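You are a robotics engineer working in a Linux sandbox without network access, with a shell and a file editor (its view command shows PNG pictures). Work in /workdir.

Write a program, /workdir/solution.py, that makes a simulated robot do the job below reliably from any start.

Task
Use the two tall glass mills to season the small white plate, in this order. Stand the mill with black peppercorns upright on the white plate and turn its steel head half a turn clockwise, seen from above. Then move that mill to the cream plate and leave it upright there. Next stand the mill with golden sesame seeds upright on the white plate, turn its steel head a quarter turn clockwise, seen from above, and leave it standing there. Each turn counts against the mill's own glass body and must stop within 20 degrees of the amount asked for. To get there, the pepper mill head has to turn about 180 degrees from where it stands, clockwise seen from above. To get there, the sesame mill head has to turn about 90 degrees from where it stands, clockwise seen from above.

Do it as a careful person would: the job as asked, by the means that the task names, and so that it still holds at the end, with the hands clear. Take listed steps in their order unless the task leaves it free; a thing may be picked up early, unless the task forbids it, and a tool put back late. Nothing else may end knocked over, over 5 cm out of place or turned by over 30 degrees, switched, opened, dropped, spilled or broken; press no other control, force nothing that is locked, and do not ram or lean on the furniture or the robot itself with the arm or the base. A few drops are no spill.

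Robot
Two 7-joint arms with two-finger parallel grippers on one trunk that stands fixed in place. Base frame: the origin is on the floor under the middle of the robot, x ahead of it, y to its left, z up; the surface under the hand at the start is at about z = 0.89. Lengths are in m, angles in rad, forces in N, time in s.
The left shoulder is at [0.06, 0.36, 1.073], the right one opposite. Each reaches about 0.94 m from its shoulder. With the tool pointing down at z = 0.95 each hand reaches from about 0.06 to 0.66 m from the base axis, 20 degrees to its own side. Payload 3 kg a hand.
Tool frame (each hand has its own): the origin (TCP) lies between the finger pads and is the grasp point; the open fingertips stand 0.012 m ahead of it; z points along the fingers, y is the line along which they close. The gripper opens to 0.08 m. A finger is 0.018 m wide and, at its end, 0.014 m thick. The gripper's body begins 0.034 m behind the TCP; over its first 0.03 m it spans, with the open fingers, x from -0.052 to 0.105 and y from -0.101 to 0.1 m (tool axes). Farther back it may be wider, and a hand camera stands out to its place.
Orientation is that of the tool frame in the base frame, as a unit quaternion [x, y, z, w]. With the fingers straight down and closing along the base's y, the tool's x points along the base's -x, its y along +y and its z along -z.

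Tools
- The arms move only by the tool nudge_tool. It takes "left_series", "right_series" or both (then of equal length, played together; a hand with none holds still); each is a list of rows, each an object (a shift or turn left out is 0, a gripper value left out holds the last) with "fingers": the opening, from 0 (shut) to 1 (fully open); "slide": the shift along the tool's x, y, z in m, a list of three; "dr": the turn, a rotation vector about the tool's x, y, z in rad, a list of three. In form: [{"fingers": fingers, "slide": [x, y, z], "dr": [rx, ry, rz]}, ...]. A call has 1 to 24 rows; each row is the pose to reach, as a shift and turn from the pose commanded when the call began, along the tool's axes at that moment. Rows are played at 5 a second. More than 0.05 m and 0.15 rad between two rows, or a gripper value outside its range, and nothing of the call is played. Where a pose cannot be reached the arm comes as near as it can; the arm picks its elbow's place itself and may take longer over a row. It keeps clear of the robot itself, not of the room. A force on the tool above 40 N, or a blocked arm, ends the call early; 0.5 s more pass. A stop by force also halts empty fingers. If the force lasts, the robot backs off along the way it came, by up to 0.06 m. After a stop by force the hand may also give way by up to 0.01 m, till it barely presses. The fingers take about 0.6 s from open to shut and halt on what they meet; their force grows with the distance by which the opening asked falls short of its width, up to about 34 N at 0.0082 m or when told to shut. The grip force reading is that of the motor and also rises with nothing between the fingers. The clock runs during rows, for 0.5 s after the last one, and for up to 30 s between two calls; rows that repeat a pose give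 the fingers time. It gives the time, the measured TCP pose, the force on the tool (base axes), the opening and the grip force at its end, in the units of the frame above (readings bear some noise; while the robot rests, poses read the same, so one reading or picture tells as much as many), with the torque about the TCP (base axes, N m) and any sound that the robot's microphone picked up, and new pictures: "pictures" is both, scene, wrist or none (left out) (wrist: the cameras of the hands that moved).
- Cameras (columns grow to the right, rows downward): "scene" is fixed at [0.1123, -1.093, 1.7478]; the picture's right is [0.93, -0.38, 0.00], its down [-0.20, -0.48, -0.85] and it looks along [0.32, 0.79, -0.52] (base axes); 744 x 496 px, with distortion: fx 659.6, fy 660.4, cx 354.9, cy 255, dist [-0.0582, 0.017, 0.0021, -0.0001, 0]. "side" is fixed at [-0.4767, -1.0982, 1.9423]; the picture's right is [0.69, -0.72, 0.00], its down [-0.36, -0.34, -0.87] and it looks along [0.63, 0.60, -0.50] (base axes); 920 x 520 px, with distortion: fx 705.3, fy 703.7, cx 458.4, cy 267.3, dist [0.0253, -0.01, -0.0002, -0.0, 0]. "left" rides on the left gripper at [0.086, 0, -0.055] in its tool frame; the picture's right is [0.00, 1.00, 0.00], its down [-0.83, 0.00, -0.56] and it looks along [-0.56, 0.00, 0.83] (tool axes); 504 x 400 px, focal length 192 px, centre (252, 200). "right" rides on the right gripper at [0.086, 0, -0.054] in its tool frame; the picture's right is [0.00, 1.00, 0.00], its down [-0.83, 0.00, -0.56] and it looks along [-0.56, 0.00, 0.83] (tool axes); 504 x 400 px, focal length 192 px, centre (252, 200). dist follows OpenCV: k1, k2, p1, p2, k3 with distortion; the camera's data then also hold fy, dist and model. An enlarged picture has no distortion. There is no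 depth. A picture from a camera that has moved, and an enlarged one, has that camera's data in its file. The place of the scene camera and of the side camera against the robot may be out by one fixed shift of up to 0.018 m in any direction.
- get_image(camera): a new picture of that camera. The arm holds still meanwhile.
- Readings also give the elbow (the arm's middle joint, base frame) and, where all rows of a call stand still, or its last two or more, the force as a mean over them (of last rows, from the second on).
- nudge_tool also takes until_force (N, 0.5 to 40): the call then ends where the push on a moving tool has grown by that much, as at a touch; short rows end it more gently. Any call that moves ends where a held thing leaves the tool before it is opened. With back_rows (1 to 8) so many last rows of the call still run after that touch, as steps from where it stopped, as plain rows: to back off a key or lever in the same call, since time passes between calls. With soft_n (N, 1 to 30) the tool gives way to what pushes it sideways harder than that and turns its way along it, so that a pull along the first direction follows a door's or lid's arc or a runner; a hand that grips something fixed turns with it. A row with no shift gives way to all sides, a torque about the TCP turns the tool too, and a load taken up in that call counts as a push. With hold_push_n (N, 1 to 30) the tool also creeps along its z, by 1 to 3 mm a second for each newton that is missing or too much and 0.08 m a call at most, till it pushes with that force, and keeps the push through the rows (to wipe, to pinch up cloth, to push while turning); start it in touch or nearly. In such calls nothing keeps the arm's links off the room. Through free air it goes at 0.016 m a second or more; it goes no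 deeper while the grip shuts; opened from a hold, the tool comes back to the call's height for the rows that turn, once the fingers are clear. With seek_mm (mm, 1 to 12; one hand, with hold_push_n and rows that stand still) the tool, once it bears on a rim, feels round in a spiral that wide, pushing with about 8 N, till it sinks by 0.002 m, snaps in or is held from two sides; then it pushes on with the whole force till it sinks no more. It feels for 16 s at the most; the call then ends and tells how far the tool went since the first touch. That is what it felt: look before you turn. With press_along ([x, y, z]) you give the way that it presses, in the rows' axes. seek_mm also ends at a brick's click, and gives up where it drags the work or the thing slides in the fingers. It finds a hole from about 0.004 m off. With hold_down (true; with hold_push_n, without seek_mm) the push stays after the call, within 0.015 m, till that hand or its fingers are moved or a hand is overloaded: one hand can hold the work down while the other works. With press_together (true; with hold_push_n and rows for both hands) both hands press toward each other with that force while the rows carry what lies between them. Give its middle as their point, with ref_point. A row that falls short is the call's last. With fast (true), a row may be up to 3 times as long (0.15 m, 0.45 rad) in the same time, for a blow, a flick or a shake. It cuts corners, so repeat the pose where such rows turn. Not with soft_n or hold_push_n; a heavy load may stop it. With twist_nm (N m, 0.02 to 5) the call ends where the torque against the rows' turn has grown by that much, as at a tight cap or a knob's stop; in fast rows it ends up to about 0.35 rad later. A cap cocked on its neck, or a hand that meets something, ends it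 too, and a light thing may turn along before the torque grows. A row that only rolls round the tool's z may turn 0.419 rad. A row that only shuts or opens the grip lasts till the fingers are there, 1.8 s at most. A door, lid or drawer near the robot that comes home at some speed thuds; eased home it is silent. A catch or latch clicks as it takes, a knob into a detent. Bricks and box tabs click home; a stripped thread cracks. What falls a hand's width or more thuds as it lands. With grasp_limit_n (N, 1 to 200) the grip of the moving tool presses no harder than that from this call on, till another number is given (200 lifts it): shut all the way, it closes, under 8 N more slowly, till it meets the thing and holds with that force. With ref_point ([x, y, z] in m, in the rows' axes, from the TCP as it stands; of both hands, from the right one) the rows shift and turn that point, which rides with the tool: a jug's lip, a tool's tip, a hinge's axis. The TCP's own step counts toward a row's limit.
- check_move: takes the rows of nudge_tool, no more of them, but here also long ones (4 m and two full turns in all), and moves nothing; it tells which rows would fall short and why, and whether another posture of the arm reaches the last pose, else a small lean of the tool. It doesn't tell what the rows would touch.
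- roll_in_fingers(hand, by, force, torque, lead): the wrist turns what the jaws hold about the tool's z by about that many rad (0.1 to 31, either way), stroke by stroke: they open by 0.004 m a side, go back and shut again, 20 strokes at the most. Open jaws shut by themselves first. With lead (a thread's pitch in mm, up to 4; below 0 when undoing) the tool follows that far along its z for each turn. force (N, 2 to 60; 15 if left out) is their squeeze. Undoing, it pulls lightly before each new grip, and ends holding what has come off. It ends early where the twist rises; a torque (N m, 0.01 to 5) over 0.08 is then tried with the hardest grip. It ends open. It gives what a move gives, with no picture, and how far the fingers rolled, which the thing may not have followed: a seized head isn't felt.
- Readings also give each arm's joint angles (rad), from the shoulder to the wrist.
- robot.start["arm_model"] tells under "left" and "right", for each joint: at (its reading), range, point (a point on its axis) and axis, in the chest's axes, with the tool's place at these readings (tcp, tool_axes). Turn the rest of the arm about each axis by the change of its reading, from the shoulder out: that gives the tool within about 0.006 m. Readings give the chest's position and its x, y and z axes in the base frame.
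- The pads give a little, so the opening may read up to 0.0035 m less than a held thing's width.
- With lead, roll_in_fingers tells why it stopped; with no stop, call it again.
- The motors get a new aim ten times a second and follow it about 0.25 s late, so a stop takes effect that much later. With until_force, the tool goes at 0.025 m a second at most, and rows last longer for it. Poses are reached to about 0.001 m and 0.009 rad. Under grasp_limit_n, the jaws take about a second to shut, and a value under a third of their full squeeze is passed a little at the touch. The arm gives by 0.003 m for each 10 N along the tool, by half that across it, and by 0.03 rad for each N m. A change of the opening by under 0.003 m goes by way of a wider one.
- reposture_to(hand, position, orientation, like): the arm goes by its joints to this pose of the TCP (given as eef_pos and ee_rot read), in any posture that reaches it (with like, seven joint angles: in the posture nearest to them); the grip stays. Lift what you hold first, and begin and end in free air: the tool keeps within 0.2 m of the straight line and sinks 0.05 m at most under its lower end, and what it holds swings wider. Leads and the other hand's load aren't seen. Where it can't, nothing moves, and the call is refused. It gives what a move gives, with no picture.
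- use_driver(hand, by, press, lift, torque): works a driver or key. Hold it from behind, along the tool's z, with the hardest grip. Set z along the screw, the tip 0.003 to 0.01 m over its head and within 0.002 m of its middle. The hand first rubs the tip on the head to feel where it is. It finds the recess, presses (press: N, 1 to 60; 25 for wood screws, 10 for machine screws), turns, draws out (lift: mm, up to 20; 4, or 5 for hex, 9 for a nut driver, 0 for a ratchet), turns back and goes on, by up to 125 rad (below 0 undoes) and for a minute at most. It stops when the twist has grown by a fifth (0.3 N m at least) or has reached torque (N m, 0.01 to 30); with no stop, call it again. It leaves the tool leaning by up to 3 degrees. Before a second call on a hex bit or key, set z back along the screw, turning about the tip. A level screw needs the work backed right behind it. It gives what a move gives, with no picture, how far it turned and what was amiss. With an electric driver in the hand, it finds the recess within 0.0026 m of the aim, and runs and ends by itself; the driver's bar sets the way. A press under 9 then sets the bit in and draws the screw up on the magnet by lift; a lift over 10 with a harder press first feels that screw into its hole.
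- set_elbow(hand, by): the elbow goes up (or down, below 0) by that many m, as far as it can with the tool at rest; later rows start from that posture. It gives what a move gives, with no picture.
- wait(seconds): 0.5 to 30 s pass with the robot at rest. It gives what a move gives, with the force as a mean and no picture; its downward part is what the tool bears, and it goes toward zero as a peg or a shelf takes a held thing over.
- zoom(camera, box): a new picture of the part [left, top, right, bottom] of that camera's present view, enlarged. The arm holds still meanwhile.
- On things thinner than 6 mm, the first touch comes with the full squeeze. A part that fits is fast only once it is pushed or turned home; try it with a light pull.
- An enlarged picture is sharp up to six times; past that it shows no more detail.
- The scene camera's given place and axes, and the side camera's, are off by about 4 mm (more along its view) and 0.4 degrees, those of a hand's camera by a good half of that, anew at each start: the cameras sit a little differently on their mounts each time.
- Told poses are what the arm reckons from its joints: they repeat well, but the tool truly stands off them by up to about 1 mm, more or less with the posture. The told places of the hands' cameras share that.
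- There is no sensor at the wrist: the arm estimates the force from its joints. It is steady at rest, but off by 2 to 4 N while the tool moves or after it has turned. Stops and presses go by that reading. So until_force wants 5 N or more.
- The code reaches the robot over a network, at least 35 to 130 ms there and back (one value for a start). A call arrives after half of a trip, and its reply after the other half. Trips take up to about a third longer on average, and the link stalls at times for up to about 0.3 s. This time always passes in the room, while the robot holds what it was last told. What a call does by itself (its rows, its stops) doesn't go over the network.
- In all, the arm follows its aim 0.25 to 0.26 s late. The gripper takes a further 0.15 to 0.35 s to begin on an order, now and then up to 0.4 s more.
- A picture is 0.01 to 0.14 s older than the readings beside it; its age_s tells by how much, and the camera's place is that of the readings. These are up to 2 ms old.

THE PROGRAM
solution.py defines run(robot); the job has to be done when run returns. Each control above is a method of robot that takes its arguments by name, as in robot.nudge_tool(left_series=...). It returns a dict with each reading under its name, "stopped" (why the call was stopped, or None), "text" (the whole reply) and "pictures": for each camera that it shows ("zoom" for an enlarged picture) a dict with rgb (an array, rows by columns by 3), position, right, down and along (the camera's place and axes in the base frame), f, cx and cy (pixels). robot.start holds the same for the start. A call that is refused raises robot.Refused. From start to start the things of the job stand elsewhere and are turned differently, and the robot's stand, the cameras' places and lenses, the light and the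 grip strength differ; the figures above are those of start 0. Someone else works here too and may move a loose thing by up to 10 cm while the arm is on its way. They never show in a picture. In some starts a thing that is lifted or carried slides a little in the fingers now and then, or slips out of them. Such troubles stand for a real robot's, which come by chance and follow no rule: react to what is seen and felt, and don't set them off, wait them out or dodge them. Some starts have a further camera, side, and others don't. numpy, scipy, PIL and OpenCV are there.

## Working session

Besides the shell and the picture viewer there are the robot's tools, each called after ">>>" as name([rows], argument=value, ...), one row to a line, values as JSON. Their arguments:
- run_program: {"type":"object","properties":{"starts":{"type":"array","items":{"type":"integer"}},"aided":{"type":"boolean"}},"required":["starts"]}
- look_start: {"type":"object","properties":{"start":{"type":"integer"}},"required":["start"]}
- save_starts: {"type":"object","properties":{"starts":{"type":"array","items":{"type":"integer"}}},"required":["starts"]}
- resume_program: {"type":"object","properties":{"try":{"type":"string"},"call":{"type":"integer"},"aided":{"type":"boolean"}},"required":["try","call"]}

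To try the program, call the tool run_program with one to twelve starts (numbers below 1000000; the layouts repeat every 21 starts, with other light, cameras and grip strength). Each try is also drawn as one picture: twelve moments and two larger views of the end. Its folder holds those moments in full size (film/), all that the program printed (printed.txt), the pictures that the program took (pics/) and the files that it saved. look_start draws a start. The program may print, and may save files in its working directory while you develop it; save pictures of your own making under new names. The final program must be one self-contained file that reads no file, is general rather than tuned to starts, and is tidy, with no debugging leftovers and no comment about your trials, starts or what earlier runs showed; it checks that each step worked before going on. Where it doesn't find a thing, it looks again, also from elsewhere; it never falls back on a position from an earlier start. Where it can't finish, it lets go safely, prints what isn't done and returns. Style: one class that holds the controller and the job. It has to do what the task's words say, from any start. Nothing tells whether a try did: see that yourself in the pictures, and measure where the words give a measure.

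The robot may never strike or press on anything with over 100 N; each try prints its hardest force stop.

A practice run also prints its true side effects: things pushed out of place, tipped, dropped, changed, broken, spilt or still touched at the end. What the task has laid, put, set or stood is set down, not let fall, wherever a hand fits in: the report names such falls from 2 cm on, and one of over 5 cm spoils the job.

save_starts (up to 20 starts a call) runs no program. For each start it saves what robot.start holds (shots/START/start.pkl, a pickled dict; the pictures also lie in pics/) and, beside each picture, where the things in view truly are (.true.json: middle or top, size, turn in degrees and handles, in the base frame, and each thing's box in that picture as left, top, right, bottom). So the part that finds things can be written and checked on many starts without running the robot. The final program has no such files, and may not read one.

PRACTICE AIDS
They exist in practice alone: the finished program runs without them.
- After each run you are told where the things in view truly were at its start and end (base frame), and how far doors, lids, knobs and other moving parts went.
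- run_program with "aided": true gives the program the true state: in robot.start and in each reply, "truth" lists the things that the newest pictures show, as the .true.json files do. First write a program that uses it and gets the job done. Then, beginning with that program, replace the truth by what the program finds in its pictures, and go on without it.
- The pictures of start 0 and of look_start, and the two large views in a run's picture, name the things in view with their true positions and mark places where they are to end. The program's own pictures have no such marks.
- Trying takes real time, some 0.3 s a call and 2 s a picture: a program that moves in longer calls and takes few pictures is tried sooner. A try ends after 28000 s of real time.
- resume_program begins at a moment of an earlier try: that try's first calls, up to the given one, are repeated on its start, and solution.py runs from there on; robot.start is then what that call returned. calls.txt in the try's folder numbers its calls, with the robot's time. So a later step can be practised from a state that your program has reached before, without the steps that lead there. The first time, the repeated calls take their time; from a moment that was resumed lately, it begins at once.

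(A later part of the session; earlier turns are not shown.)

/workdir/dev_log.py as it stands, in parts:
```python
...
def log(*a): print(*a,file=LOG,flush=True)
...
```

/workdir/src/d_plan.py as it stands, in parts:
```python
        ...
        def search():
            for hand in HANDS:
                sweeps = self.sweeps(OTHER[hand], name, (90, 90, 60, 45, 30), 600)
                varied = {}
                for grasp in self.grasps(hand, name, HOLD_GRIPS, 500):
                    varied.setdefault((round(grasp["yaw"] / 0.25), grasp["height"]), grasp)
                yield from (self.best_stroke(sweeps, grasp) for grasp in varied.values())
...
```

>>> run_program(starts=[134,144,131,133,135,137,138,139,140,141,142,143], aided=true)

```text
start 134: the program ran to its end; ended at 282 s after 207 calls; force stops 0; side effects: none; picture: runs/015_start134/film.png
truly, at the start (base frame, m): pepper mill middle [0.843, -0.048, 0.959], turned -177.0 degrees; side plate middle [0.424, 0.088, 0.9], turned -30.0 degrees; pepper mill head middle [0.843, -0.048, 1.053], turned to 0.0 degrees (shut 0.0, open 360.0); side plate middle [0.384, -0.176, 0.9], turned 178.0 degrees; sesame mill middle [0.744, -0.084, 0.959], turned 7.0 degrees; sesame mill head middle [0.744, -0.084, 1.053], turned to 0.0 degrees (shut 0.0, open 360.0); cotton glove middle [0.735, -0.184, 1.342], its own corners [[0.681, -0.134, 1.339], [0.697, -0.165, 1.267], [0.772, -0.226, 1.265], [0.761, -0.197, 1.436]], 22% lying open; ladle middle [0.743, 0.136, 1.326], turned -38.0 degrees; serving spoon middle [0.746, 0.099, 1.323], turned -38.0 degrees; rubber glove middle [0.74, -0.3, 1.285], its own corners [[0.672, -0.261, 1.217], [0.675, -0.28, 1.226], [0.799, -0.334, 1.149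], [0.775, -0.308, 1.449]], 15% lying open; cotton glove middle [0.767, -0.18, 1.342], its own corners [[0.73, -0.138, 1.265], [0.741, -0.167, 1.436], [0.821, -0.23, 1.339], [0.805, -0.199, 1.267]], 23% lying open; palm scrubber middle [0.736, -0.082, 1.36], turned -150.0 degrees; palm scrubber middle [0.754, -0.113, 1.352], turned -150.0 degrees; narrow turner middle [0.744, 0.051, 1.327], turned -38.0 degrees; rubber glove middle [0.762, -0.287, 1.285], its own corners [[0.696, -0.244, 1.217], [0.727, -0.279, 1.448], [0.826, -0.312, 1.149], [0.805, -0.294, 1.234]], 16% lying open; wide turner middle [0.746, 0.006, 1.32], turned -38.0 degrees
truly, at the end (base frame, m): pepper mill middle [0.387, -0.176, 0.966], turned -170.0 degrees; side plate middle [0.424, 0.088, 0.9], turned -30.0 degrees; pepper mill head middle [0.387, -0.176, 1.059], turned to -180.3 degrees (shut 0.0, open 360.0); side plate middle [0.384, -0.176, 0.9], turned 178.0 degrees; sesame mill middle [0.425, 0.097, 0.966], turned -9.0 degrees; sesame mill head middle [0.425, 0.097, 1.059], turned to -90.1 degrees (shut 0.0, open 360.0); rubber glove middle [0.74, -0.3, 1.285], its own corners [[0.672, -0.261, 1.217], [0.675, -0.28, 1.226], [0.799, -0.334, 1.149], [0.775, -0.308, 1.449]], 15% lying open; rubber glove middle [0.762, -0.287, 1.285], its own corners [[0.696, -0.244, 1.217], [0.727, -0.279, 1.448], [0.826, -0.312, 1.149], [0.805, -0.294, 1.234]], 16% lying open; cotton glove middle [0.735, -0.184, 1.342], its own corners [[0.681, -0.134, 1.339], [0.697, -0.165, 1.267], [0.772, -0.226, 1.265], [0.761, -0.197, 1.436]], 22% lying open
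truly, parts that move: pepper mill head turns from 0 (shut) to 360 (open) degrees: 0 at the start, -180.3 to 0.1 on the way, -180.3 at the end; sesame mill head turns from 0 (shut) to 360 (open) degrees: 0 at the start, -90.1 to 0 on the way, -90.1 at the end; downlight switch turns from -5 (shut) to 5 (open) degrees: 5 at the start, 5 to 5 on the way, 5 at the end; strip light switch turns from -5 (shut) to 5 (open) degrees: 5 at the start, 5 to 5 on the way, 5 at the end
Done: turned the pepper mill by 180 and the sesame mill by 90 degrees.
calls 207 shots 65 events ['8 plan_fetch fail', '8 plan_fetch fail', '8 plan_fetch fail']

start 144: the program ran to its end; ended at 396 s after 271 calls; force stops 0; side effects: none; picture: runs/015_start144/film.png
truly, at the start (base frame, m): pepper mill middle [0.89, 0.012, 0.959], turned -90.0 degrees; side plate middle [0.707, 0.057, 0.9], turned 91.0 degrees; pepper mill head middle [0.89, 0.012, 1.053], turned to 0.0 degrees (shut 0.0, open 360.0); side plate middle [0.436, -0.321, 0.9], turned 90.0 degrees; sesame mill middle [0.89, -0.056, 0.959], turned -90.0 degrees; sesame mill head middle [0.89, -0.056, 1.053], turned to -0.0 degrees (shut 0.0, open 360.0); ladle middle [0.743, 0.136, 1.326], turned -38.0 degrees; serving spoon middle [0.746, 0.099, 1.323], turned -38.0 degrees; cotton glove middle [0.735, -0.184, 1.342], its own corners [[0.681, -0.134, 1.339], [0.697, -0.165, 1.267], [0.772, -0.226, 1.265], [0.761, -0.197, 1.436]], 22% lying open; narrow turner middle [0.744, 0.051, 1.327], turned -38.0 degrees; palm scrubber middle [0.736, -0.082, 1.36], turned -150.0 degrees; wide turner middle [0.746, 0.006, 1.32], turned -38.0 degrees; palm scrubber middle [0.754, -0.113, 1.352], turned -150.0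 degrees; cotton glove middle [0.767, -0.18, 1.342], its own corners [[0.73, -0.138, 1.265], [0.741, -0.167, 1.436], [0.821, -0.23, 1.339], [0.805, -0.199, 1.267]], 23% lying open; rubber glove middle [0.74, -0.299, 1.285], its own corners [[0.672, -0.261, 1.217], [0.675, -0.28, 1.226], [0.799, -0.334, 1.149], [0.775, -0.307, 1.449]], 15% lying open; rubber glove middle [0.762, -0.286, 1.285], its own corners [[0.696, -0.244, 1.217], [0.727, -0.279, 1.448], [0.826, -0.311, 1.149], [0.805, -0.293, 1.234]], 16% lying open
truly, at the end (base frame, m): pepper mill middle [0.434, -0.324, 0.966], turned -120.0 degrees; side plate middle [0.707, 0.057, 0.9], turned 91.0 degrees; pepper mill head middle [0.434, -0.324, 1.059], turned to -178.9 degrees (shut 0.0, open 360.0); side plate middle [0.436, -0.321, 0.9], turned 90.0 degrees; sesame mill middle [0.706, 0.06, 0.966], turned -90.0 degrees; sesame mill head middle [0.706, 0.06, 1.059], turned to -89.1 degrees (shut 0.0, open 360.0); rubber glove middle [0.739, -0.299, 1.285], its own corners [[0.67, -0.259, 1.218], [0.673, -0.278, 1.227], [0.795, -0.334, 1.148], [0.775, -0.308, 1.449]], 15% lying open; rubber glove middle [0.76, -0.287, 1.285], its own corners [[0.695, -0.242, 1.218], [0.727, -0.278, 1.448], [0.822, -0.314, 1.149], [0.803, -0.295, 1.233]], 16% lying open; cotton glove middle [0.735, -0.184, 1.342], its own corners [[0.681, -0.134, 1.339], [0.697, -0.165, 1.267], [0.772, -0.226, 1.265], [0.761, -0.197, 1.436]], 22% lying open
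truly, parts that move: pepper mill head turns from 0 (shut) to 360 (open) degrees: 0 at the start, -178.9 to 0 on the way, -178.9 at the end; sesame mill head turns from 0 (shut) to 360 (open) degrees: -0 at the start, -89.1 to 0.3 on the way, -89.1 at the end; filter tap lever turns from 0 (shut) to 35 (open) degrees: -0 at the start, -0 to -0 on the way, -0 at the end; long tongs arm turns from 0 (shut) to 4 (open) degrees: -0 at the start, -0 to -0 on the way, -0 at the end; kitchen scale tare button slides from 0 (shut) to 2 (open) mm: -0 at the start, -0 to -0 on the way, -0 at the end
Done: turned the pepper mill by 179 and the sesame mill by 90 degrees.
calls 271 shots 59 events ['8 plan_fetch fail', '8 plan_fetch fail', '8 plan_detour fail', '206 travel fail']

start 131: the program ran to its end; ended at 246 s after 174 calls; force stops 0; side effects: none; picture: runs/015_start131/film.png
truly, at the start (base frame, m): pepper mill middle [0.756, -0.021, 0.959], turned 73.0 degrees; side plate middle [0.531, 0.125, 0.9], turned -169.0 degrees; pepper mill head middle [0.756, -0.021, 1.053], turned to 0.0 degrees (shut 0.0, open 360.0); side plate middle [0.615, -0.206, 0.9], turned -13.0 degrees; sesame mill middle [0.89, -0.057, 0.959], turned -90.0 degrees; sesame mill head middle [0.89, -0.057, 1.053], turned to -0.0 degrees (shut 0.0, open 360.0); cotton glove middle [0.735, -0.184, 1.342], its own corners [[0.681, -0.134, 1.339], [0.697, -0.165, 1.267], [0.772, -0.226, 1.265], [0.761, -0.197, 1.436]], 22% lying open; ladle middle [0.743, 0.136, 1.326], turned -38.0 degrees; serving spoon middle [0.746, 0.099, 1.323], turned -38.0 degrees; palm scrubber middle [0.736, -0.082, 1.36], turned -150.0 degrees; narrow turner middle [0.744, 0.051,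 1.327], turned -38.0 degrees; palm scrubber middle [0.754, -0.113, 1.352], turned -150.0 degrees; cotton glove middle [0.767, -0.18, 1.342], its own corners [[0.73, -0.138, 1.265], [0.741, -0.167, 1.436], [0.821, -0.23, 1.339], [0.805, -0.199, 1.267]], 23% lying open; rubber glove middle [0.74, -0.3, 1.285], its own corners [[0.672, -0.261, 1.217], [0.675, -0.28, 1.226], [0.799, -0.334, 1.149], [0.775, -0.308, 1.449]], 15% lying open; wide turner middle [0.746, 0.006, 1.32], turned -38.0 degrees; rubber glove middle [0.762, -0.287, 1.285], its own corners [[0.696, -0.244, 1.217], [0.727, -0.279, 1.448], [0.826, -0.312, 1.149], [0.805, -0.294, 1.234]], 16% lying open
truly, at the end (base frame, m): pepper mill middle [0.614, -0.207, 0.966], turned 73.0 degrees; side plate middle [0.531, 0.125, 0.9], turned -169.0 degrees; pepper mill head middle [0.614, -0.207, 1.059], turned to -179.2 degrees (shut 0.0, open 360.0); side plate middle [0.615, -0.206, 0.9], turned -13.0 degrees; sesame mill middle [0.53, 0.124, 0.966], turned -67.0 degrees; sesame mill head middle [0.53, 0.124, 1.059], turned to -90.3 degrees (shut 0.0, open 360.0); rubber glove middle [0.74, -0.3, 1.285], its own corners [[0.672, -0.261, 1.217], [0.675, -0.28, 1.226], [0.799, -0.334, 1.149], [0.775, -0.308, 1.449]], 15% lying open; rubber glove middle [0.762, -0.287, 1.285], its own corners [[0.696, -0.244, 1.217], [0.727, -0.279, 1.448], [0.826, -0.312, 1.149], [0.805, -0.294, 1.234]], 16% lying open; cotton glove middle [0.735, -0.184, 1.342], its own corners [[0.681, -0.134, 1.339], [0.697, -0.165, 1.267], [0.772, -0.226, 1.265], [0.761, -0.197, 1.436]], 22% lying open
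truly, parts that move: pepper mill head turns from 0 (shut) to 360 (open) degrees: 0 at the start, -179.2 to 0 on the way, -179.2 at the end; sesame mill head turns from 0 (shut) to 360 (open) degrees: -0 at the start, -90.3 to -0 on the way, -90.3 at the end; filter tap lever turns from 0 (shut) to 35 (open) degrees: -0 at the start, -0 to -0 on the way, -0 at the end; small tongs arm turns from 0 (shut) to 3 (open) degrees: -0 at the start, -0 to -0 on the way, -0 at the end; kitchen scale tare button slides from 0 (shut) to 2 (open) mm: -0 at the start, -0 to -0 on the way, -0 at the end; downlight switch turns from -5 (shut) to 5 (open) degrees: 5 at the start, 5 to 5 on the way, 5 at the end; strip light switch turns from -5 (shut) to 5 (open) degrees: 5 at the start, 5 to 5 on the way, 5 at the end; room light switch turns from -5 (shut) to 5 (open) degrees: 5 at the start, 5 to 5 on the way, 5 at the end
Done: turned the pepper mill by 179 and the sesame mill by 90 degrees.
calls 174 shots 53 events []

start 133: the program ran to its end; ended at 243 s after 169 calls; force stops 0; side effects: none; picture: runs/015_start133/film.png
truly, at the start (base frame, m): pepper mill middle [0.705, -0.038, 0.959], turned 26.0 degrees; side plate middle [0.468, -0.128, 0.9], turned -132.0 degrees; pepper mill head middle [0.705, -0.038, 1.053], turned to 0.0 degrees (shut 0.0, open 360.0); side plate middle [0.748, -0.265, 0.9], turned 85.0 degrees; sesame mill middle [0.831, -0.059, 0.959], turned -12.0 degrees; sesame mill head middle [0.831, -0.059, 1.053], turned to 0.0 degrees (shut 0.0, open 360.0); ladle middle [0.793, 0.136, 1.326], turned -38.0 degrees; serving spoon middle [0.796, 0.099, 1.323], turned -38.0 degrees; narrow turner middle [0.794, 0.051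, 1.327], turned -38.0 degrees; cotton glove middle [0.785, -0.184, 1.342], its own corners [[0.731, -0.134, 1.339], [0.747, -0.165, 1.267], [0.822, -0.226, 1.265], [0.811, -0.197, 1.436]], 22% lying open; wide turner middle [0.796, 0.006, 1.32], turned -38.0 degrees; palm scrubber middle [0.786, -0.082, 1.36], turned -150.0 degrees; wooden spatula middle [0.795, -0.045, 1.285], turned -38.0 degrees; palm scrubber middle [0.804, -0.113, 1.352], turned -150.0 degrees; cotton glove middle [0.817, -0.18, 1.342], its own corners [[0.78, -0.138, 1.265], [0.791, -0.167, 1.436], [0.871, -0.23, 1.339], [0.855, -0.199, 1.267]], 23% lying open; rubber glove middle [0.79, -0.299, 1.285], its own corners [[0.722, -0.261, 1.217], [0.725, -0.28, 1.226], [0.849, -0.334, 1.149], [0.825, -0.307, 1.449]], 15% lying open
truly, at the end (base frame, m): pepper mill middle [0.754, -0.266, 0.966], turned 25.0 degrees; side plate middle [0.468, -0.128, 0.9], turned -132.0 degrees; pepper mill head middle [0.754, -0.266, 1.059], turned to -179.7 degrees (shut 0.0, open 360.0); side plate middle [0.748, -0.265, 0.9], turned 85.0 degrees; sesame mill middle [0.462, -0.128, 0.966], turned -12.0 degrees; sesame mill head middle [0.462, -0.128, 1.059], turned to -90.0 degrees (shut 0.0, open 360.0)
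truly, parts that move: pepper mill head turns from 0 (shut) to 360 (open) degrees: 0 at the start, -179.7 to 0 on the way, -179.7 at the end; sesame mill head turns from 0 (shut) to 360 (open) degrees: 0 at the start, -90 to 0 on the way, -90 at the end; small tongs arm turns from 0 (shut) to 3 (open) degrees: -0 at the start, -0 to -0 on the way, -0 at the end; filter tap lever turns from 0 (shut) to 35 (open) degrees: -0 at the start, -0 to -0 on the way, -0 at the end
Done: turned the pepper mill by 180 and the sesame mill by 90 degrees.
calls 169 shots 53 events []

start 135: the program ran to its end; ended at 247 s after 175 calls; force stops 0; side effects: none; picture: runs/015_start135/film.png
truly, at the start (base frame, m): pepper mill middle [0.727, -0.056, 0.959], turned -93.0 degrees; side plate middle [0.443, 0.015, 0.9], turned -145.0 degrees; pepper mill head middle [0.727, -0.056, 1.053], turned to 0.0 degrees (shut 0.0, open 360.0); side plate middle [0.578, -0.263, 0.9], turned -44.0 degrees; sesame mill middle [0.858, -0.105, 0.959], turned -91.0 degrees; sesame mill head middle [0.858, -0.105, 1.053], turned to 0.0 degrees (shut 0.0, open 360.0); rubber glove middle [0.74, -0.349, 1.285], its own corners [[0.672, -0.311, 1.217], [0.675, -0.33, 1.226], [0.799, -0.384, 1.149], [0.775, -0.357, 1.449]], 15% lying open; cotton glove middle [0.735, -0.234, 1.342], its own corners [[0.681, -0.184, 1.339], [0.697, -0.215, 1.267], [0.772, -0.276, 1.265], [0.761, -0.247, 1.436]], 22% lying open; rubber glove middle [0.762, -0.336, 1.285], its own corners [[0.696, -0.294, 1.217], [0.727, -0.329, 1.448], [0.826, -0.361, 1.149], [0.805, -0.343, 1.234]], 16% lying open; rubber glove loop middle [0.744, -0.343, 1.46], turned -91.0 degrees; ladle middle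 [0.743, 0.086, 1.326], turned -38.0 degrees; serving spoon middle [0.746, 0.049, 1.323], turned -38.0 degrees; cotton glove middle [0.767, -0.23, 1.342], its own corners [[0.73, -0.188, 1.265], [0.741, -0.217, 1.436], [0.821, -0.28, 1.339], [0.805, -0.249, 1.267]], 23% lying open; cotton glove loop middle [0.744, -0.232, 1.447], turned -91.0 degrees; rubber glove loop middle [0.758, -0.343, 1.46], turned -91.0 degrees; narrow turner middle [0.744, 0.001, 1.327], turned -38.0 degrees
truly, at the end (base frame, m): pepper mill middle [0.577, -0.265, 0.966], turned -93.0 degrees; side plate middle [0.443, 0.015, 0.9], turned -145.0 degrees; pepper mill head middle [0.577, -0.265, 1.059], turned to -179.4 degrees (shut 0.0, open 360.0); side plate middle [0.578, -0.263, 0.9], turned -44.0 degrees; sesame mill middle [0.445, 0.014, 0.966], turned -89.0 degrees; sesame mill head middle [0.445, 0.014, 1.059], turned to -89.8 degrees (shut 0.0, open 360.0); rubber glove middle [0.74, -0.349, 1.285], its own corners [[0.672, -0.311, 1.217], [0.675, -0.33, 1.226], [0.799, -0.384, 1.149], [0.775, -0.357, 1.449]], 15% lying open; rubber glove middle [0.762, -0.336, 1.285], its own corners [[0.696, -0.294, 1.217], [0.727, -0.329, 1.448], [0.826, -0.361, 1.149], [0.805, -0.343, 1.234]], 16% lying open; cotton glove middle [0.735, -0.234, 1.342], its own corners [[0.681, -0.184, 1.339], [0.697, -0.215, 1.267], [0.772, -0.276, 1.265], [0.761, -0.247, 1.436]], 22% lying open; rubber glove loop middle [0.744, -0.343, 1.46], turned -91.0 degrees; rubber glove loop middle [0.758, -0.343, 1.46], turned -91.0 degrees
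truly, parts that move: pepper mill head turns from 0 (shut) to 360 (open) degrees: 0 at the start, -179.4 to 0 on the way, -179.4 at the end; sesame mill head turns from 0 (shut) to 360 (open) degrees: 0 at the start, -89.8 to 0.2 on the way, -89.8 at the end; room light switch turns from -5 (shut) to 5 (open) degrees: 5 at the start, 5 to 5 on the way, 5 at the end; kitchen scale tare button slides from 0 (shut) to 2 (open) mm: -0 at the start, -0 to -0 on the way, -0 at the end
Done: turned the pepper mill by 180 and the sesame mill by 90 degrees.
calls 175 shots 55 events []

start 137: the program ran to its end; ended at 250 s after 187 calls; force stops 0; side effects: none; picture: runs/015_start137/film.png
truly, at the start (base frame, m): pepper mill middle [0.792, 0.037, 0.959], turned 149.0 degrees; side plate middle [0.342, 0.194, 0.9], turned 147.0 degrees; pepper mill head middle [0.792, 0.037, 1.053], turned to 0.0 degrees (shut 0.0, open 360.0); side plate middle [0.638, -0.333, 0.9], turned -31.0 degrees; sesame mill middle [0.799, -0.064, 0.959], turned 19.0 degrees; sesame mill head middle [0.799, -0.064, 1.053], turned to 0.0 degrees (shut 0.0, open 360.0); cotton glove middle [0.735, -0.234, 1.342], its own corners [[0.681, -0.184, 1.339], [0.697, -0.215, 1.267], [0.772, -0.276, 1.265], [0.761, -0.247, 1.436]], 22% lying open; palm scrubber middle [0.736, -0.132, 1.36], turned -150.0 degrees; ladle middle [0.743, 0.086, 1.326], turned -38.0 degrees; cotton glove loop middle [0.744, -0.232, 1.447], turned -91.0 degrees; serving spoon middle [0.746, 0.049, 1.323], turned -38.0 degrees; palm scrubber middle [0.754, -0.163, 1.352], turned -150.0 degrees; cotton glove loop middle [0.758, -0.232, 1.447], turned -91.0 degrees; cotton glove middle [0.767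, -0.23, 1.342], its own corners [[0.73, -0.188, 1.265], [0.741, -0.217, 1.436], [0.821, -0.28, 1.339], [0.805, -0.249, 1.267]], 23% lying open; narrow turner middle [0.744, 0.001, 1.327], turned -38.0 degrees; wooden spatula middle [0.745, -0.095, 1.285], turned -38.0 degrees
truly, at the end (base frame, m): pepper mill middle [0.637, -0.336, 0.966], turned 126.0 degrees; side plate middle [0.342, 0.194, 0.9], turned 147.0 degrees; pepper mill head middle [0.637, -0.336, 1.059], turned to -179.0 degrees (shut 0.0, open 360.0); side plate middle [0.638, -0.333, 0.9], turned -31.0 degrees; sesame mill middle [0.339, 0.193, 0.966], turned 54.0 degrees; sesame mill head middle [0.339, 0.193, 1.059], turned to -90.0 degrees (shut 0.0, open 360.0); rubber glove middle [0.74, -0.349, 1.285], its own corners [[0.672, -0.311, 1.217], [0.675, -0.33, 1.226], [0.799, -0.384, 1.149], [0.775, -0.357, 1.449]], 15% lying open; rubber glove middle [0.762, -0.336, 1.285], its own corners [[0.696, -0.294, 1.217], [0.727, -0.329, 1.448], [0.826, -0.361, 1.149], [0.805, -0.343, 1.234]], 16% lying open; cotton glove middle [0.735, -0.234, 1.342], its own corners [[0.681, -0.184, 1.339], [0.697, -0.215, 1.267], [0.772, -0.276, 1.265], [0.761, -0.247, 1.436]], 22% lying open
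truly, parts that move: pepper mill head turns from 0 (shut) to 360 (open) degrees: 0 at the start, -179 to 0 on the way, -179 at the end; sesame mill head turns from 0 (shut) to 360 (open) degrees: 0 at the start, -90 to 0 on the way, -90 at the end; cutlery drawer slides from 0 (shut) to 420 (open) mm: 0 at the start, 0 to 0 on the way, 0 at the end; small tongs arm turns from 0 (shut) to 3 (open) degrees: -0 at the start, -0 to -0 on the way, -0 at the end; filter tap lever turns from 0 (shut) to 35 (open) degrees: -0 at the start, -0 to -0 on the way, -0 at the end; long tongs arm turns from 0 (shut) to 4 (open) degrees: -0 at the start, -0 to -0 on the way, -0 at the end
Done: turned the pepper mill by 179 and the sesame mill by 90 degrees.
calls 187 shots 60 events []

start 138: the program ran to its end; ended at 239 s after 167 calls; force stops 0; side effects: none; picture: runs/015_start138/film.png
truly, at the start (base frame, m): pepper mill middle [0.791, -0.061, 0.959], turned 177.0 degrees; side plate middle [0.413, 0.085, 0.9], turned -3.0 degrees; pepper mill head middle [0.791, -0.061, 1.053], turned to 0.0 degrees (shut 0.0, open 360.0); side plate middle [0.552, -0.378, 0.9], turned -165.0 degrees; sesame mill middle [0.736, -0.162, 0.959], turned -42.0 degrees; sesame mill head middle [0.736, -0.162, 1.053], turned to 0.0 degrees (shut 0.0, open 360.0); cotton glove middle [0.785, -0.234, 1.342], its own corners [[0.731, -0.184, 1.339], [0.747, -0.215, 1.267], [0.822, -0.276, 1.265], [0.811, -0.247, 1.436]], 22% lying open; rubber glove middle [0.79, -0.349, 1.285], its own corners [[0.722, -0.311, 1.217], [0.725, -0.33, 1.226], [0.849, -0.384, 1.149], [0.825, -0.357, 1.449]], 15% lying open; palm scrubber middle [0.786, -0.132, 1.36], turned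 -150.0 degrees; rubber glove middle [0.812, -0.336, 1.285], its own corners [[0.746, -0.294, 1.217], [0.777, -0.329, 1.448], [0.876, -0.361, 1.149], [0.855, -0.343, 1.234]], 16% lying open; cotton glove middle [0.817, -0.23, 1.342], its own corners [[0.78, -0.188, 1.265], [0.791, -0.217, 1.436], [0.871, -0.28, 1.339], [0.855, -0.249, 1.267]], 23% lying open; palm scrubber middle [0.804, -0.163, 1.352], turned -150.0 degrees; wooden spatula middle [0.795, -0.095, 1.285], turned -38.0 degrees; ladle middle [0.793, 0.086, 1.326], turned -38.0 degrees; serving spoon middle [0.796, 0.049, 1.323], turned -38.0 degrees; wide turner middle [0.796, -0.044, 1.32], turned -38.0 degrees
truly, at the end (base frame, m): pepper mill middle [0.55, -0.375, 0.966], turned -172.0 degrees; side plate middle [0.413, 0.085, 0.9], turned -3.0 degrees; pepper mill head middle [0.55, -0.375, 1.059], turned to -179.4 degrees (shut 0.0, open 360.0); side plate middle [0.552, -0.378, 0.9], turned -165.0 degrees; sesame mill middle [0.414, 0.085, 0.966], turned -42.0 degrees; sesame mill head middle [0.414, 0.085, 1.059], turned to -90.4 degrees (shut 0.0, open 360.0); rubber glove middle [0.79, -0.349, 1.285], its own corners [[0.722, -0.311, 1.217], [0.725, -0.33, 1.226], [0.849, -0.384, 1.149], [0.825, -0.357, 1.449]], 15% lying open
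truly, parts that move: pepper mill head turns from 0 (shut) to 360 (open) degrees: 0 at the start, -179.4 to 0.1 on the way, -179.4 at the end; sesame mill head turns from 0 (shut) to 360 (open) degrees: 0 at the start, -90.4 to 0 on the way, -90.4 at the end; small tongs arm turns from 0 (shut) to 3 (open) degrees: -0 at the start, -0 to -0 on the way, -0 at the end
Done: turned the pepper mill by 179 and the sesame mill by 90 degrees.
calls 167 shots 52 events []

start 139: the program ran to its end; ended at 241 s after 175 calls; force stops 0; side effects: none; picture: runs/015_start139/film.png
truly, at the start (base frame, m): pepper mill middle [0.846, 0.103, 0.959], turned -133.0 degrees; side plate middle [0.543, 0.19, 0.9], turned -16.0 degrees; pepper mill head middle [0.846, 0.103, 1.053], turned to 0.0 degrees (shut 0.0, open 360.0); side plate middle [0.59, -0.215, 0.9], turned -155.0 degrees; sesame mill middle [0.825, -0.013, 0.959], turned 132.0 degrees; sesame mill head middle [0.825, -0.013, 1.053], turned to 0.0 degrees (shut 0.0, open 360.0); rubber glove middle [0.84, -0.2, 1.285], its own corners [[0.772, -0.161, 1.217], [0.775, -0.18, 1.226], [0.899, -0.234, 1.149], [0.875, -0.208, 1.449]], 15% lying open; cotton glove middle [0.835, -0.084, 1.342], its own corners [[0.781, -0.034, 1.339], [0.797, -0.065, 1.267], [0.872, -0.126, 1.265], [0.861, -0.097, 1.436]], 22% lying open; rubber glove middle [0.862, -0.187, 1.285], its own corners [[0.796, -0.144, 1.217], [0.827, -0.179, 1.448], [0.926, -0.212, 1.149], [0.905, -0.194, 1.234]], 16% lying open; cotton glove middle [0.867, -0.08, 1.342], its own corners [[0.83, -0.038, 1.265], [0.841, -0.067, 1.436], [0.921, -0.13, 1.339], [0.905, -0.099, 1.267]], 23% lying open; serving spoon middle [0.846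, 0.199, 1.323], turned -38.0 degrees; ladle middle [0.843, 0.236, 1.326], turned -38.0 degrees; narrow turner middle [0.845, 0.151, 1.327], turned -38.0 degrees; wide turner middle [0.846, 0.106, 1.32], turned -38.0 degrees; palm scrubber middle [0.854, -0.013, 1.352], turned -150.0 degrees; palm scrubber middle [0.836, 0.018, 1.36], turned -150.0 degrees
truly, at the end (base frame, m): pepper mill middle [0.59, -0.215, 0.966], turned -133.0 degrees; side plate middle [0.543, 0.19, 0.9], turned -16.0 degrees; pepper mill head middle [0.59, -0.215, 1.059], turned to -179.3 degrees (shut 0.0, open 360.0); side plate middle [0.59, -0.215, 0.9], turned -155.0 degrees; sesame mill middle [0.542, 0.189, 0.966], turned 132.0 degrees; sesame mill head middle [0.542, 0.189, 1.059], turned to -89.8 degrees (shut 0.0, open 360.0)
truly, parts that move: pepper mill head turns from 0 (shut) to 360 (open) degrees: 0 at the start, -179.3 to 0 on the way, -179.3 at the end; sesame mill head turns from 0 (shut) to 360 (open) degrees: 0 at the start, -89.8 to 0 on the way, -89.8 at the end; filter tap lever turns from 0 (shut) to 35 (open) degrees: -0 at the start, -0 to -0 on the way, -0 at the end; small tongs arm turns from 0 (shut) to 3 (open) degrees: -0 at the start, -0 to -0 on the way, -0 at the end; long tongs arm turns from 0 (shut) to 4 (open) degrees: -0 at the start, -0 to -0 on the way, -0 at the end
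Done: turned the pepper mill by 179 and the sesame mill by 90 degrees.
calls 175 shots 56 events []

start 140: the program ran to its end; ended at 254 s after 185 calls; force stops 0; side effects: none; picture: runs/015_start140/film.png
truly, at the start (base frame, m): pepper mill middle [0.737, 0.077, 0.959], turned 14.0 degrees; side plate middle [0.423, 0.063, 0.9], turned -113.0 degrees; pepper mill head middle [0.737, 0.077, 1.053], turned to 0.0 degrees (shut 0.0, open 360.0); side plate middle [0.468, -0.272, 0.9], turned 37.0 degrees; sesame mill middle [0.793, -0.009, 0.959], turned -99.0 degrees; sesame mill head middle [0.793, -0.009, 1.053], turned to 0.0 degrees (shut 0.0, open 360.0); ladle middle [0.793, 0.186, 1.326], turned -38.0 degrees; serving spoon middle [0.796, 0.149, 1.323], turned -38.0 degrees; narrow turner middle [0.794, 0.101, 1.327], turned -38.0 degrees; wide turner middle [0.796, 0.056, 1.32], turned -38.0 degrees; wooden spatula middle [0.795, 0.005, 1.285], turned -38.0 degrees; cotton glove middle [0.785, -0.134, 1.342], its own corners [[0.731, -0.084, 1.339], [0.747, -0.115, 1.267], [0.822, -0.176, 1.265], [0.811, -0.147, 1.436]], 22% lying open; palm scrubber middle [0.786, -0.032, 1.36], turned -150.0 degrees; rubber glove middle [0.79, -0.249, 1.285], its own corners [[0.722, -0.211, 1.217], [0.725, -0.23, 1.226], [0.849, -0.284, 1.149], [0.825, -0.257, 1.449]], 15% lying open; cotton glove middle [0.817, -0.13, 1.342], its own corners [[0.78, -0.088, 1.265], [0.791, -0.117, 1.436], [0.871, -0.18, 1.339], [0.855, -0.149, 1.267]], 23% lying open; palm scrubber middle [0.804, -0.063, 1.352], turned -150.0 degrees
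truly, at the end (base frame, m): pepper mill middle [0.469, -0.271, 0.966], turned 14.0 degrees; side plate middle [0.423, 0.063, 0.9], turned -113.0 degrees; pepper mill head middle [0.469, -0.271, 1.059], turned to -179.8 degrees (shut 0.0, open 360.0); side plate middle [0.468, -0.272, 0.9], turned 37.0 degrees; sesame mill middle [0.419, 0.064, 0.966], turned -102.0 degrees; sesame mill head middle [0.419, 0.064, 1.059], turned to -90.5 degrees (shut 0.0, open 360.0)
truly, parts that move: pepper mill head turns from 0 (shut) to 360 (open) degrees: 0 at the start, -179.8 to 0.1 on the way, -179.8 at the end; sesame mill head turns from 0 (shut) to 360 (open) degrees: 0 at the start, -90.5 to 0 on the way, -90.5 at the end; filter tap lever turns from 0 (shut) to 35 (open) degrees: -0 at the start, -0 to -0 on the way, -0 at the end
Done: turned the pepper mill by 180 and the sesame mill by 90 degrees.
calls 185 shots 60 events []

start 141: the program ran to its end; ended at 257 s after 177 calls; force stops 0; side effects: none; picture: runs/015_start141/film.png
truly, at the start (base frame, m): pepper mill middle [0.783, 0.104, 0.959], turned -175.0 degrees; side plate middle [0.549, 0.127, 0.9], turned -31.0 degrees; pepper mill head middle [0.783, 0.104, 1.053], turned to 0.0 degrees (shut 0.0, open 360.0); side plate middle [0.593, -0.234, 0.9], turned 47.0 degrees; sesame mill middle [0.897, 0.063, 0.959], turned 89.0 degrees; sesame mill head middle [0.897, 0.063, 1.053], turned to 0.0 degrees (shut 0.0, open 360.0); ladle middle [0.743, 0.236, 1.326], turned -38.0 degrees; serving spoon middle [0.746, 0.199, 1.323], turned -38.0 degrees; cotton glove middle [0.735, -0.084, 1.342], its own corners [[0.681, -0.034, 1.339], [0.697, -0.065, 1.267], [0.772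, -0.126, 1.265], [0.761, -0.097, 1.436]], 22% lying open; rubber glove loop middle [0.744, -0.193, 1.46], turned -91.0 degrees; narrow turner middle [0.744, 0.151, 1.327], turned -38.0 degrees; rubber glove middle [0.74, -0.199, 1.285], its own corners [[0.672, -0.161, 1.217], [0.675, -0.18, 1.226], [0.799, -0.234, 1.149], [0.775, -0.207, 1.449]], 15% lying open; wide turner middle [0.746, 0.106, 1.32], turned -38.0 degrees; rubber glove middle [0.762, -0.186, 1.285], its own corners [[0.696, -0.144, 1.217], [0.727, -0.179, 1.448], [0.826, -0.211, 1.149], [0.805, -0.193, 1.234]], 16% lying open; cotton glove middle [0.767, -0.08, 1.342], its own corners [[0.73, -0.038, 1.265], [0.741, -0.067, 1.436], [0.821, -0.13, 1.339], [0.805, -0.099, 1.267]], 23% lying open; palm scrubber middle [0.736, 0.018, 1.36], turned -150.0 degrees
truly, at the end (base frame, m): pepper mill middle [0.592, -0.234, 0.966], turned -175.0 degrees; side plate middle [0.549, 0.127, 0.9], turned -31.0 degrees; pepper mill head middle [0.592, -0.234, 1.059], turned to -178.7 degrees (shut 0.0, open 360.0); side plate middle [0.593, -0.234, 0.9], turned 47.0 degrees; sesame mill middle [0.546, 0.128, 0.966], turned 102.0 degrees; sesame mill head middle [0.546, 0.128, 1.059], turned to -90.4 degrees (shut 0.0, open 360.0); ladle middle [0.743, 0.236, 1.326], turned -38.0 degrees; rubber glove middle [0.74, -0.199, 1.285], its own corners [[0.672, -0.161, 1.217], [0.675, -0.18, 1.226], [0.799, -0.234, 1.149], [0.775, -0.207, 1.449]], 15% lying open; mug middle [0.58, 0.42, 0.937], turned 110.0 degrees; serving spoon middle [0.746, 0.199, 1.323], turned -38.0 degrees
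truly, parts that move: pepper mill head turns from 0 (shut) to 360 (open) degrees: 0 at the start, -178.7 to 0 on the way, -178.7 at the end; sesame mill head turns from 0 (shut) to 360 (open) degrees: 0 at the start, -90.4 to 0 on the way, -90.4 at the end; filter tap lever turns from 0 (shut) to 35 (open) degrees: -0 at the start, -0 to -0 on the way, -0 at the end; hand soap pump slides from 0 (shut) to 16 (open) mm: -0 at the start, -0 to -0 on the way, -0 at the end; small tongs arm turns from 0 (shut) to 3 (open) degrees: -0 at the start, -0 to -0 on the way, -0 at the end
Done: turned the pepper mill by 179 and the sesame mill by 90 degrees.
calls 177 shots 57 events []

start 142: the program ran to its end; ended at 277 s after 191 calls; force stops 0; side effects: none; picture: runs/015_start142/film.png
truly, at the start (base frame, m): pepper mill middle [0.782, -0.007, 0.959], turned -156.0 degrees; side plate middle [0.56, 0.029, 0.9], turned -12.0 degrees; pepper mill head middle [0.782, -0.007, 1.053], turned to 0.0 degrees (shut 0.0, open 360.0); side plate middle [0.395, -0.29, 0.9], turned -42.0 degrees; sesame mill middle [0.769, -0.112, 0.959], turned -42.0 degrees; sesame mill head middle [0.769, -0.112, 1.053], turned to 0.0 degrees (shut 0.0, open 360.0); cotton glove middle [0.735, -0.184, 1.342], its own corners [[0.681, -0.134, 1.339], [0.697, -0.165, 1.267], [0.772, -0.226, 1.265], [0.761, -0.197, 1.436]], 22% lying open; ladle middle [0.743, 0.136, 1.326], turned -38.0 degrees; serving spoon middle [0.746, 0.099, 1.323], turned -38.0 degrees; narrow turner middle [0.744, 0.051, 1.327], turned -38.0 degrees; rubber glove middle [0.74, -0.3, 1.285], its own corners [[0.672, -0.261, 1.217], [0.675, -0.28, 1.226], [0.799, -0.334, 1.149], [0.775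, -0.308, 1.449]], 15% lying open; cotton glove middle [0.767, -0.18, 1.342], its own corners [[0.73, -0.138, 1.265], [0.741, -0.167, 1.436], [0.821, -0.23, 1.339], [0.805, -0.199, 1.267]], 23% lying open; wide turner middle [0.746, 0.006, 1.32], turned -38.0 degrees; rubber glove middle [0.762, -0.287, 1.285], its own corners [[0.696, -0.244, 1.217], [0.727, -0.279, 1.448], [0.826, -0.312, 1.149], [0.805, -0.294, 1.234]], 16% lying open; palm scrubber middle [0.754, -0.113, 1.352], turned -150.0 degrees; palm scrubber middle [0.736, -0.082, 1.36], turned -150.0 degrees
truly, at the end (base frame, m): pepper mill middle [0.398, -0.293, 0.966], turned -156.0 degrees; side plate middle [0.56, 0.029, 0.9], turned -12.0 degrees; pepper mill head middle [0.398, -0.293, 1.059], turned to -180.1 degrees (shut 0.0, open 360.0); side plate middle [0.395, -0.29, 0.9], turned -42.0 degrees; sesame mill middle [0.559, 0.03, 0.966], turned -42.0 degrees; sesame mill head middle [0.559, 0.03, 1.059], turned to -89.7 degrees (shut 0.0, open 360.0); rubber glove middle [0.74, -0.3, 1.285], its own corners [[0.672, -0.261, 1.217], [0.675, -0.28, 1.226], [0.799, -0.334, 1.149], [0.775, -0.308, 1.449]], 15% lying open; rubber glove middle [0.762, -0.287, 1.285], its own corners [[0.696, -0.244, 1.217], [0.727, -0.279, 1.448], [0.826, -0.312, 1.149], [0.805, -0.294, 1.234]], 16% lying open; cotton glove middle [0.735, -0.184, 1.342], its own corners [[0.681, -0.134, 1.339], [0.697, -0.165, 1.267], [0.772, -0.226, 1.265], [0.761, -0.197, 1.436]], 22% lying open
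truly, parts that move: pepper mill head turns from 0 (shut) to 360 (open) degrees: 0 at the start, -180.1 to 0 on the way, -180.1 at the end; sesame mill head turns from 0 (shut) to 360 (open) degrees: 0 at the start, -89.7 to 0 on the way, -89.7 at the end; filter tap lever turns from 0 (shut) to 35 (open) degrees: -0 at the start, -0 to -0 on the way, -0 at the end; small tongs arm turns from 0 (shut) to 3 (open) degrees: -0 at the start, -0 to -0 on the way, -0 at the end; downlight switch turns from -5 (shut) to 5 (open) degrees: 5 at the start, 5 to 5 on the way, 5 at the end; kitchen scale tare button slides from 0 (shut) to 2 (open) mm: -0 at the start, -0 to -0 on the way, -0 at the end
Done: turned the pepper mill by 180 and the sesame mill by 90 degrees.
calls 191 shots 55 events ['148 travel fail']

start 143: the program ran to its end; ended at 214 s after 162 calls; force stops 0; side effects: none; picture: runs/015_start143/film.png
truly, at the start (base frame, m): pepper mill middle [0.75, 0.05, 0.959], turned -31.0 degrees; side plate middle [0.522, 0.058, 0.9], turned -98.0 degrees; pepper mill head middle [0.75, 0.05, 1.053], turned to 0.0 degrees (shut 0.0, open 360.0); side plate middle [0.362, -0.234, 0.9], turned -128.0 degrees; sesame mill middle [0.79, -0.068, 0.959], turned -161.0 degrees; sesame mill head middle [0.79, -0.068, 1.053], turned to 0.0 degrees (shut 0.0, open 360.0); ladle middle [0.743, 0.086, 1.326], turned -38.0 degrees; serving spoon middle [0.746, 0.049, 1.323], turned -38.0 degrees; cotton glove middle [0.735, -0.234, 1.342], its own corners [[0.681, -0.184, 1.339], [0.697, -0.215, 1.267], [0.772, -0.276, 1.265], [0.761, -0.247, 1.436]], 22% lying open; cotton glove loop middle [0.744, -0.232, 1.447], turned -91.0 degrees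; palm scrubber middle [0.736, -0.132, 1.36], turned -150.0 degrees; narrow turner middle [0.744, 0.001, 1.327], turned -38.0 degrees; cotton glove loop middle [0.758, -0.232, 1.447], turned -91.0 degrees; palm scrubber middle [0.754, -0.163, 1.352], turned -150.0 degrees; rubber glove loop middle [0.744, -0.343, 1.46], turned -91.0 degrees; cotton glove middle [0.767, -0.23, 1.342], its own corners [[0.73, -0.188, 1.265], [0.741, -0.217, 1.436], [0.821, -0.28, 1.339], [0.805, -0.249, 1.267]], 23% lying open
truly, at the end (base frame, m): pepper mill middle [0.363, -0.237, 0.966], turned -30.0 degrees; side plate middle [0.522, 0.058, 0.9], turned -98.0 degrees; pepper mill head middle [0.363, -0.237, 1.059], turned to -180.2 degrees (shut 0.0, open 360.0); side plate middle [0.362, -0.234, 0.9], turned -127.0 degrees; sesame mill middle [0.518, 0.06, 0.966], turned -161.0 degrees; sesame mill head middle [0.518, 0.06, 1.059], turned to -89.5 degrees (shut 0.0, open 360.0); rubber glove middle [0.74, -0.349, 1.285], its own corners [[0.672, -0.311, 1.217], [0.675, -0.33, 1.226], [0.799, -0.384, 1.149], [0.775, -0.357, 1.449]], 15% lying open; rubber glove middle [0.762, -0.336, 1.285], its own corners [[0.696, -0.294, 1.217], [0.727, -0.329, 1.448], [0.826, -0.361, 1.149], [0.805, -0.343, 1.234]], 16% lying open; cotton glove middle [0.735, -0.234, 1.342], its own corners [[0.681, -0.184, 1.339], [0.697, -0.215, 1.267], [0.772, -0.276, 1.265], [0.761, -0.247, 1.436]], 22% lying open; rubber glove loop middle [0.744, -0.343, 1.46], turned -91.0 degrees; rubber glove loop middle [0.758, -0.343, 1.46], turned -91.0 degrees
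truly, parts that move: pepper mill head turns from 0 (shut) to 360 (open) degrees: 0 at the start, -180.2 to 0 on the way, -180.2 at the end; sesame mill head turns from 0 (shut) to 360 (open) degrees: 0 at the start, -89.5 to 0 on the way, -89.5 at the end; kitchen scale tare button slides from 0 (shut) to 2 (open) mm: -0 at the start, -0 to -0 on the way, -0 at the end
Done: turned the pepper mill by 180 and the sesame mill by 90 degrees.
calls 162 shots 51 events []
```

```bash
cd /workdir && cat > stat.py <<'EOF'
EOF
rm stat.py; cat > st.py <<'EOF'
import sys,glob,re,numpy as np
for f in sorted(glob.glob('/workdir/runs/%s*/log.txt'%sys.argv[1])):
    L=open(f).read().splitlines(); F=[];dq=[0];ih=[];M=[]
    for l in L:
        m=re.match(r'  (\d+) (\w+) (\w) \S+ \[.*?\] F \[(.*?)\]',l)
        if m: F.append((round(float(np.linalg.norm(eval(m[4])))),int(m[1])))
        m=re.search(r'dq (\S+)',l)
        if m: dq.append(float(m[1]))
        m=re.search(r'in hand \[(.*?)\] tilt (\d+)',l)
        if m: ih.append([*map(float,m[1].split()),int(m[2])])
        if 'merged' in l: M.append([np.hypot(*v) for k,v in sorted(eval(l[10:]).items())])
    ih=np.array(ih).reshape(-1,4); M=[m for m in M[1:] if len(m)==4]
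    print(f.split('/')[3],'F',sorted(F)[-2:],'dq',sorted(dq)[-2:],'waits',sum(' wait ' in l for l in L),*(['h',sorted(set((-ih[:,0]/2).round()*2)),'depth',ih[:,2].min(),ih[:,2].max(),'tilt',ih[:,3].max(),'err c,p,s,w',np.max(M,0).round()] if len(ih) else []))
EOF
python st.py 015 | sed 's/np.float64(\([0-9]*\).0)/\1/g'; grep -h -B3 -A4 "travel False" runs/015*/log.txt | cut -c1-130
```

```text
015_start131 F [(15, 64), (16, 45)] dq [0.075, 0.08] waits 0 h [110, 112, 114, 116] depth -0.7 0.8 tilt 1.0 err c,p,s,w [4. 2. 1. 2.]
015_start133 F [(8, 13), (8, 18)] dq [0.065, 0.069] waits 0 h [110, 112] depth -3.1 3.8 tilt 1.0 err c,p,s,w [5. 6. 4. 4.]
015_start134 F [(8, 204), (9, 122)] dq [0.118, 0.123] waits 1 h [110, 112, 114, 116] depth -4.6 -0.4 tilt 3.0 err c,p,s,w [3. 3. 5. 3.]
015_start135 F [(9, 163), (10, 69)] dq [0.066, 0.071] waits 0 h [110, 112] depth -3.2 0.6 tilt 1.0 err c,p,s,w [4. 3. 4. 3.]
015_start137 F [(5, 143), (6, 33)] dq [0.078, 0.078] waits 0 h [110, 112] depth -0.7 1.4 tilt 1.0 err c,p,s,w [7. 5. 6. 6.]
015_start138 F [(7, 89), (7, 93)] dq [0.058, 0.077] waits 0 h [110, 112, 114] depth -2.5 0.2 tilt 0.0 err c,p,s,w [3. 3. 3. 2.]
015_start139 F [(7, 153), (7, 170)] dq [0.046, 0.057] waits 0 h [110, 112] depth -2.5 0.5 tilt 1.0 err c,p,s,w [2. 1. 3. 2.]
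015_start140 F [(12, 140), (12, 144)] dq [0.11, 0.149] waits 0 h [110, 112] depth -4.6 0.7 tilt 1.0 err c,p,s,w [4. 6. 7. 5.]
015_start141 F [(11, 156), (11, 172)] dq [0.066, 0.069] waits 0 h [110, 112] depth -5.5 -1.1 tilt 1.0 err c,p,s,w [5. 3. 6. 4.]
015_start142 F [(8, 172), (9, 59)] dq [0.131, 0.151] waits 0 h [110, 112] depth -4.0 -0.5 tilt 1.0 err c,p,s,w [5. 5. 4. 5.]
015_start143 F [(7, 22), (7, 79)] dq [0.08, 0.083] waits 0 h [110, 112] depth -2.5 1.3 tilt 1.0 err c,p,s,w [2. 2. 3. 3.]
015_start144 F [(10, 140), (10, 142)] dq [0.111, 0.157] waits 0 h [110, 112, 126, 128] depth 0.3 2.3 tilt 1.0 err c,p,s,w [6. 3. 3. 3.]
< plan_route 3 0.1s
  147 repo l 208.1 [0.5436, 0.1332, 1.2047] F [-3.2, 2.7, 0.2] w 0.0799 0.0 dq 0.038  
  148 repo l 209.3 [0.5611, 0.0267, 1.1516] F [-3.1, 3.4, 0.3] w 0.0799 0.1 dq 0.151  
< travel False 0.1s
> travel ['left']
< plan_route 3 0.0s
  149 repo l 211.2 [0.5548, 0.107, 1.188] F [-2.9, 2.3, -0.4] w 0.0799 0.1 dq 0.010  
  150 repo l 212.9 [0.4731, 0.2795, 1.2913] F [-2.9, 2.7, 0.6] w 0.0799 0.1 dq 0.004  
--
  204 repo l 297.6 [0.4939, 0.3581, 1.3022] F [0.5, -1.5, 5.1] w 0.08 0.0 dq 0.013  
  205 repo l 299.3 [0.6138, 0.2329, 1.2374] F [0.2, -2.2, 5.3] w 0.08 0.1 dq 0.009  
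  206 repo l 301.6 [0.6474, 0.0616, 1.1292] F [1.1, -2.0, 6.3] w 0.08 0.1 dq 0.157  
< travel False 0.0s
> travel ['left']
< plan_route 2 0.0s
  207 repo l 304.1 [0.6133, 0.2353, 1.2413] F [0.9, -1.2, 5.0] w 0.08 0.0 dq 0.018  
  208 repo l 305.7 [0.4944, 0.3597, 1.3006] F [0.7, -0.9, 4.4] w 0.08 0.1 dq 0.019  
```

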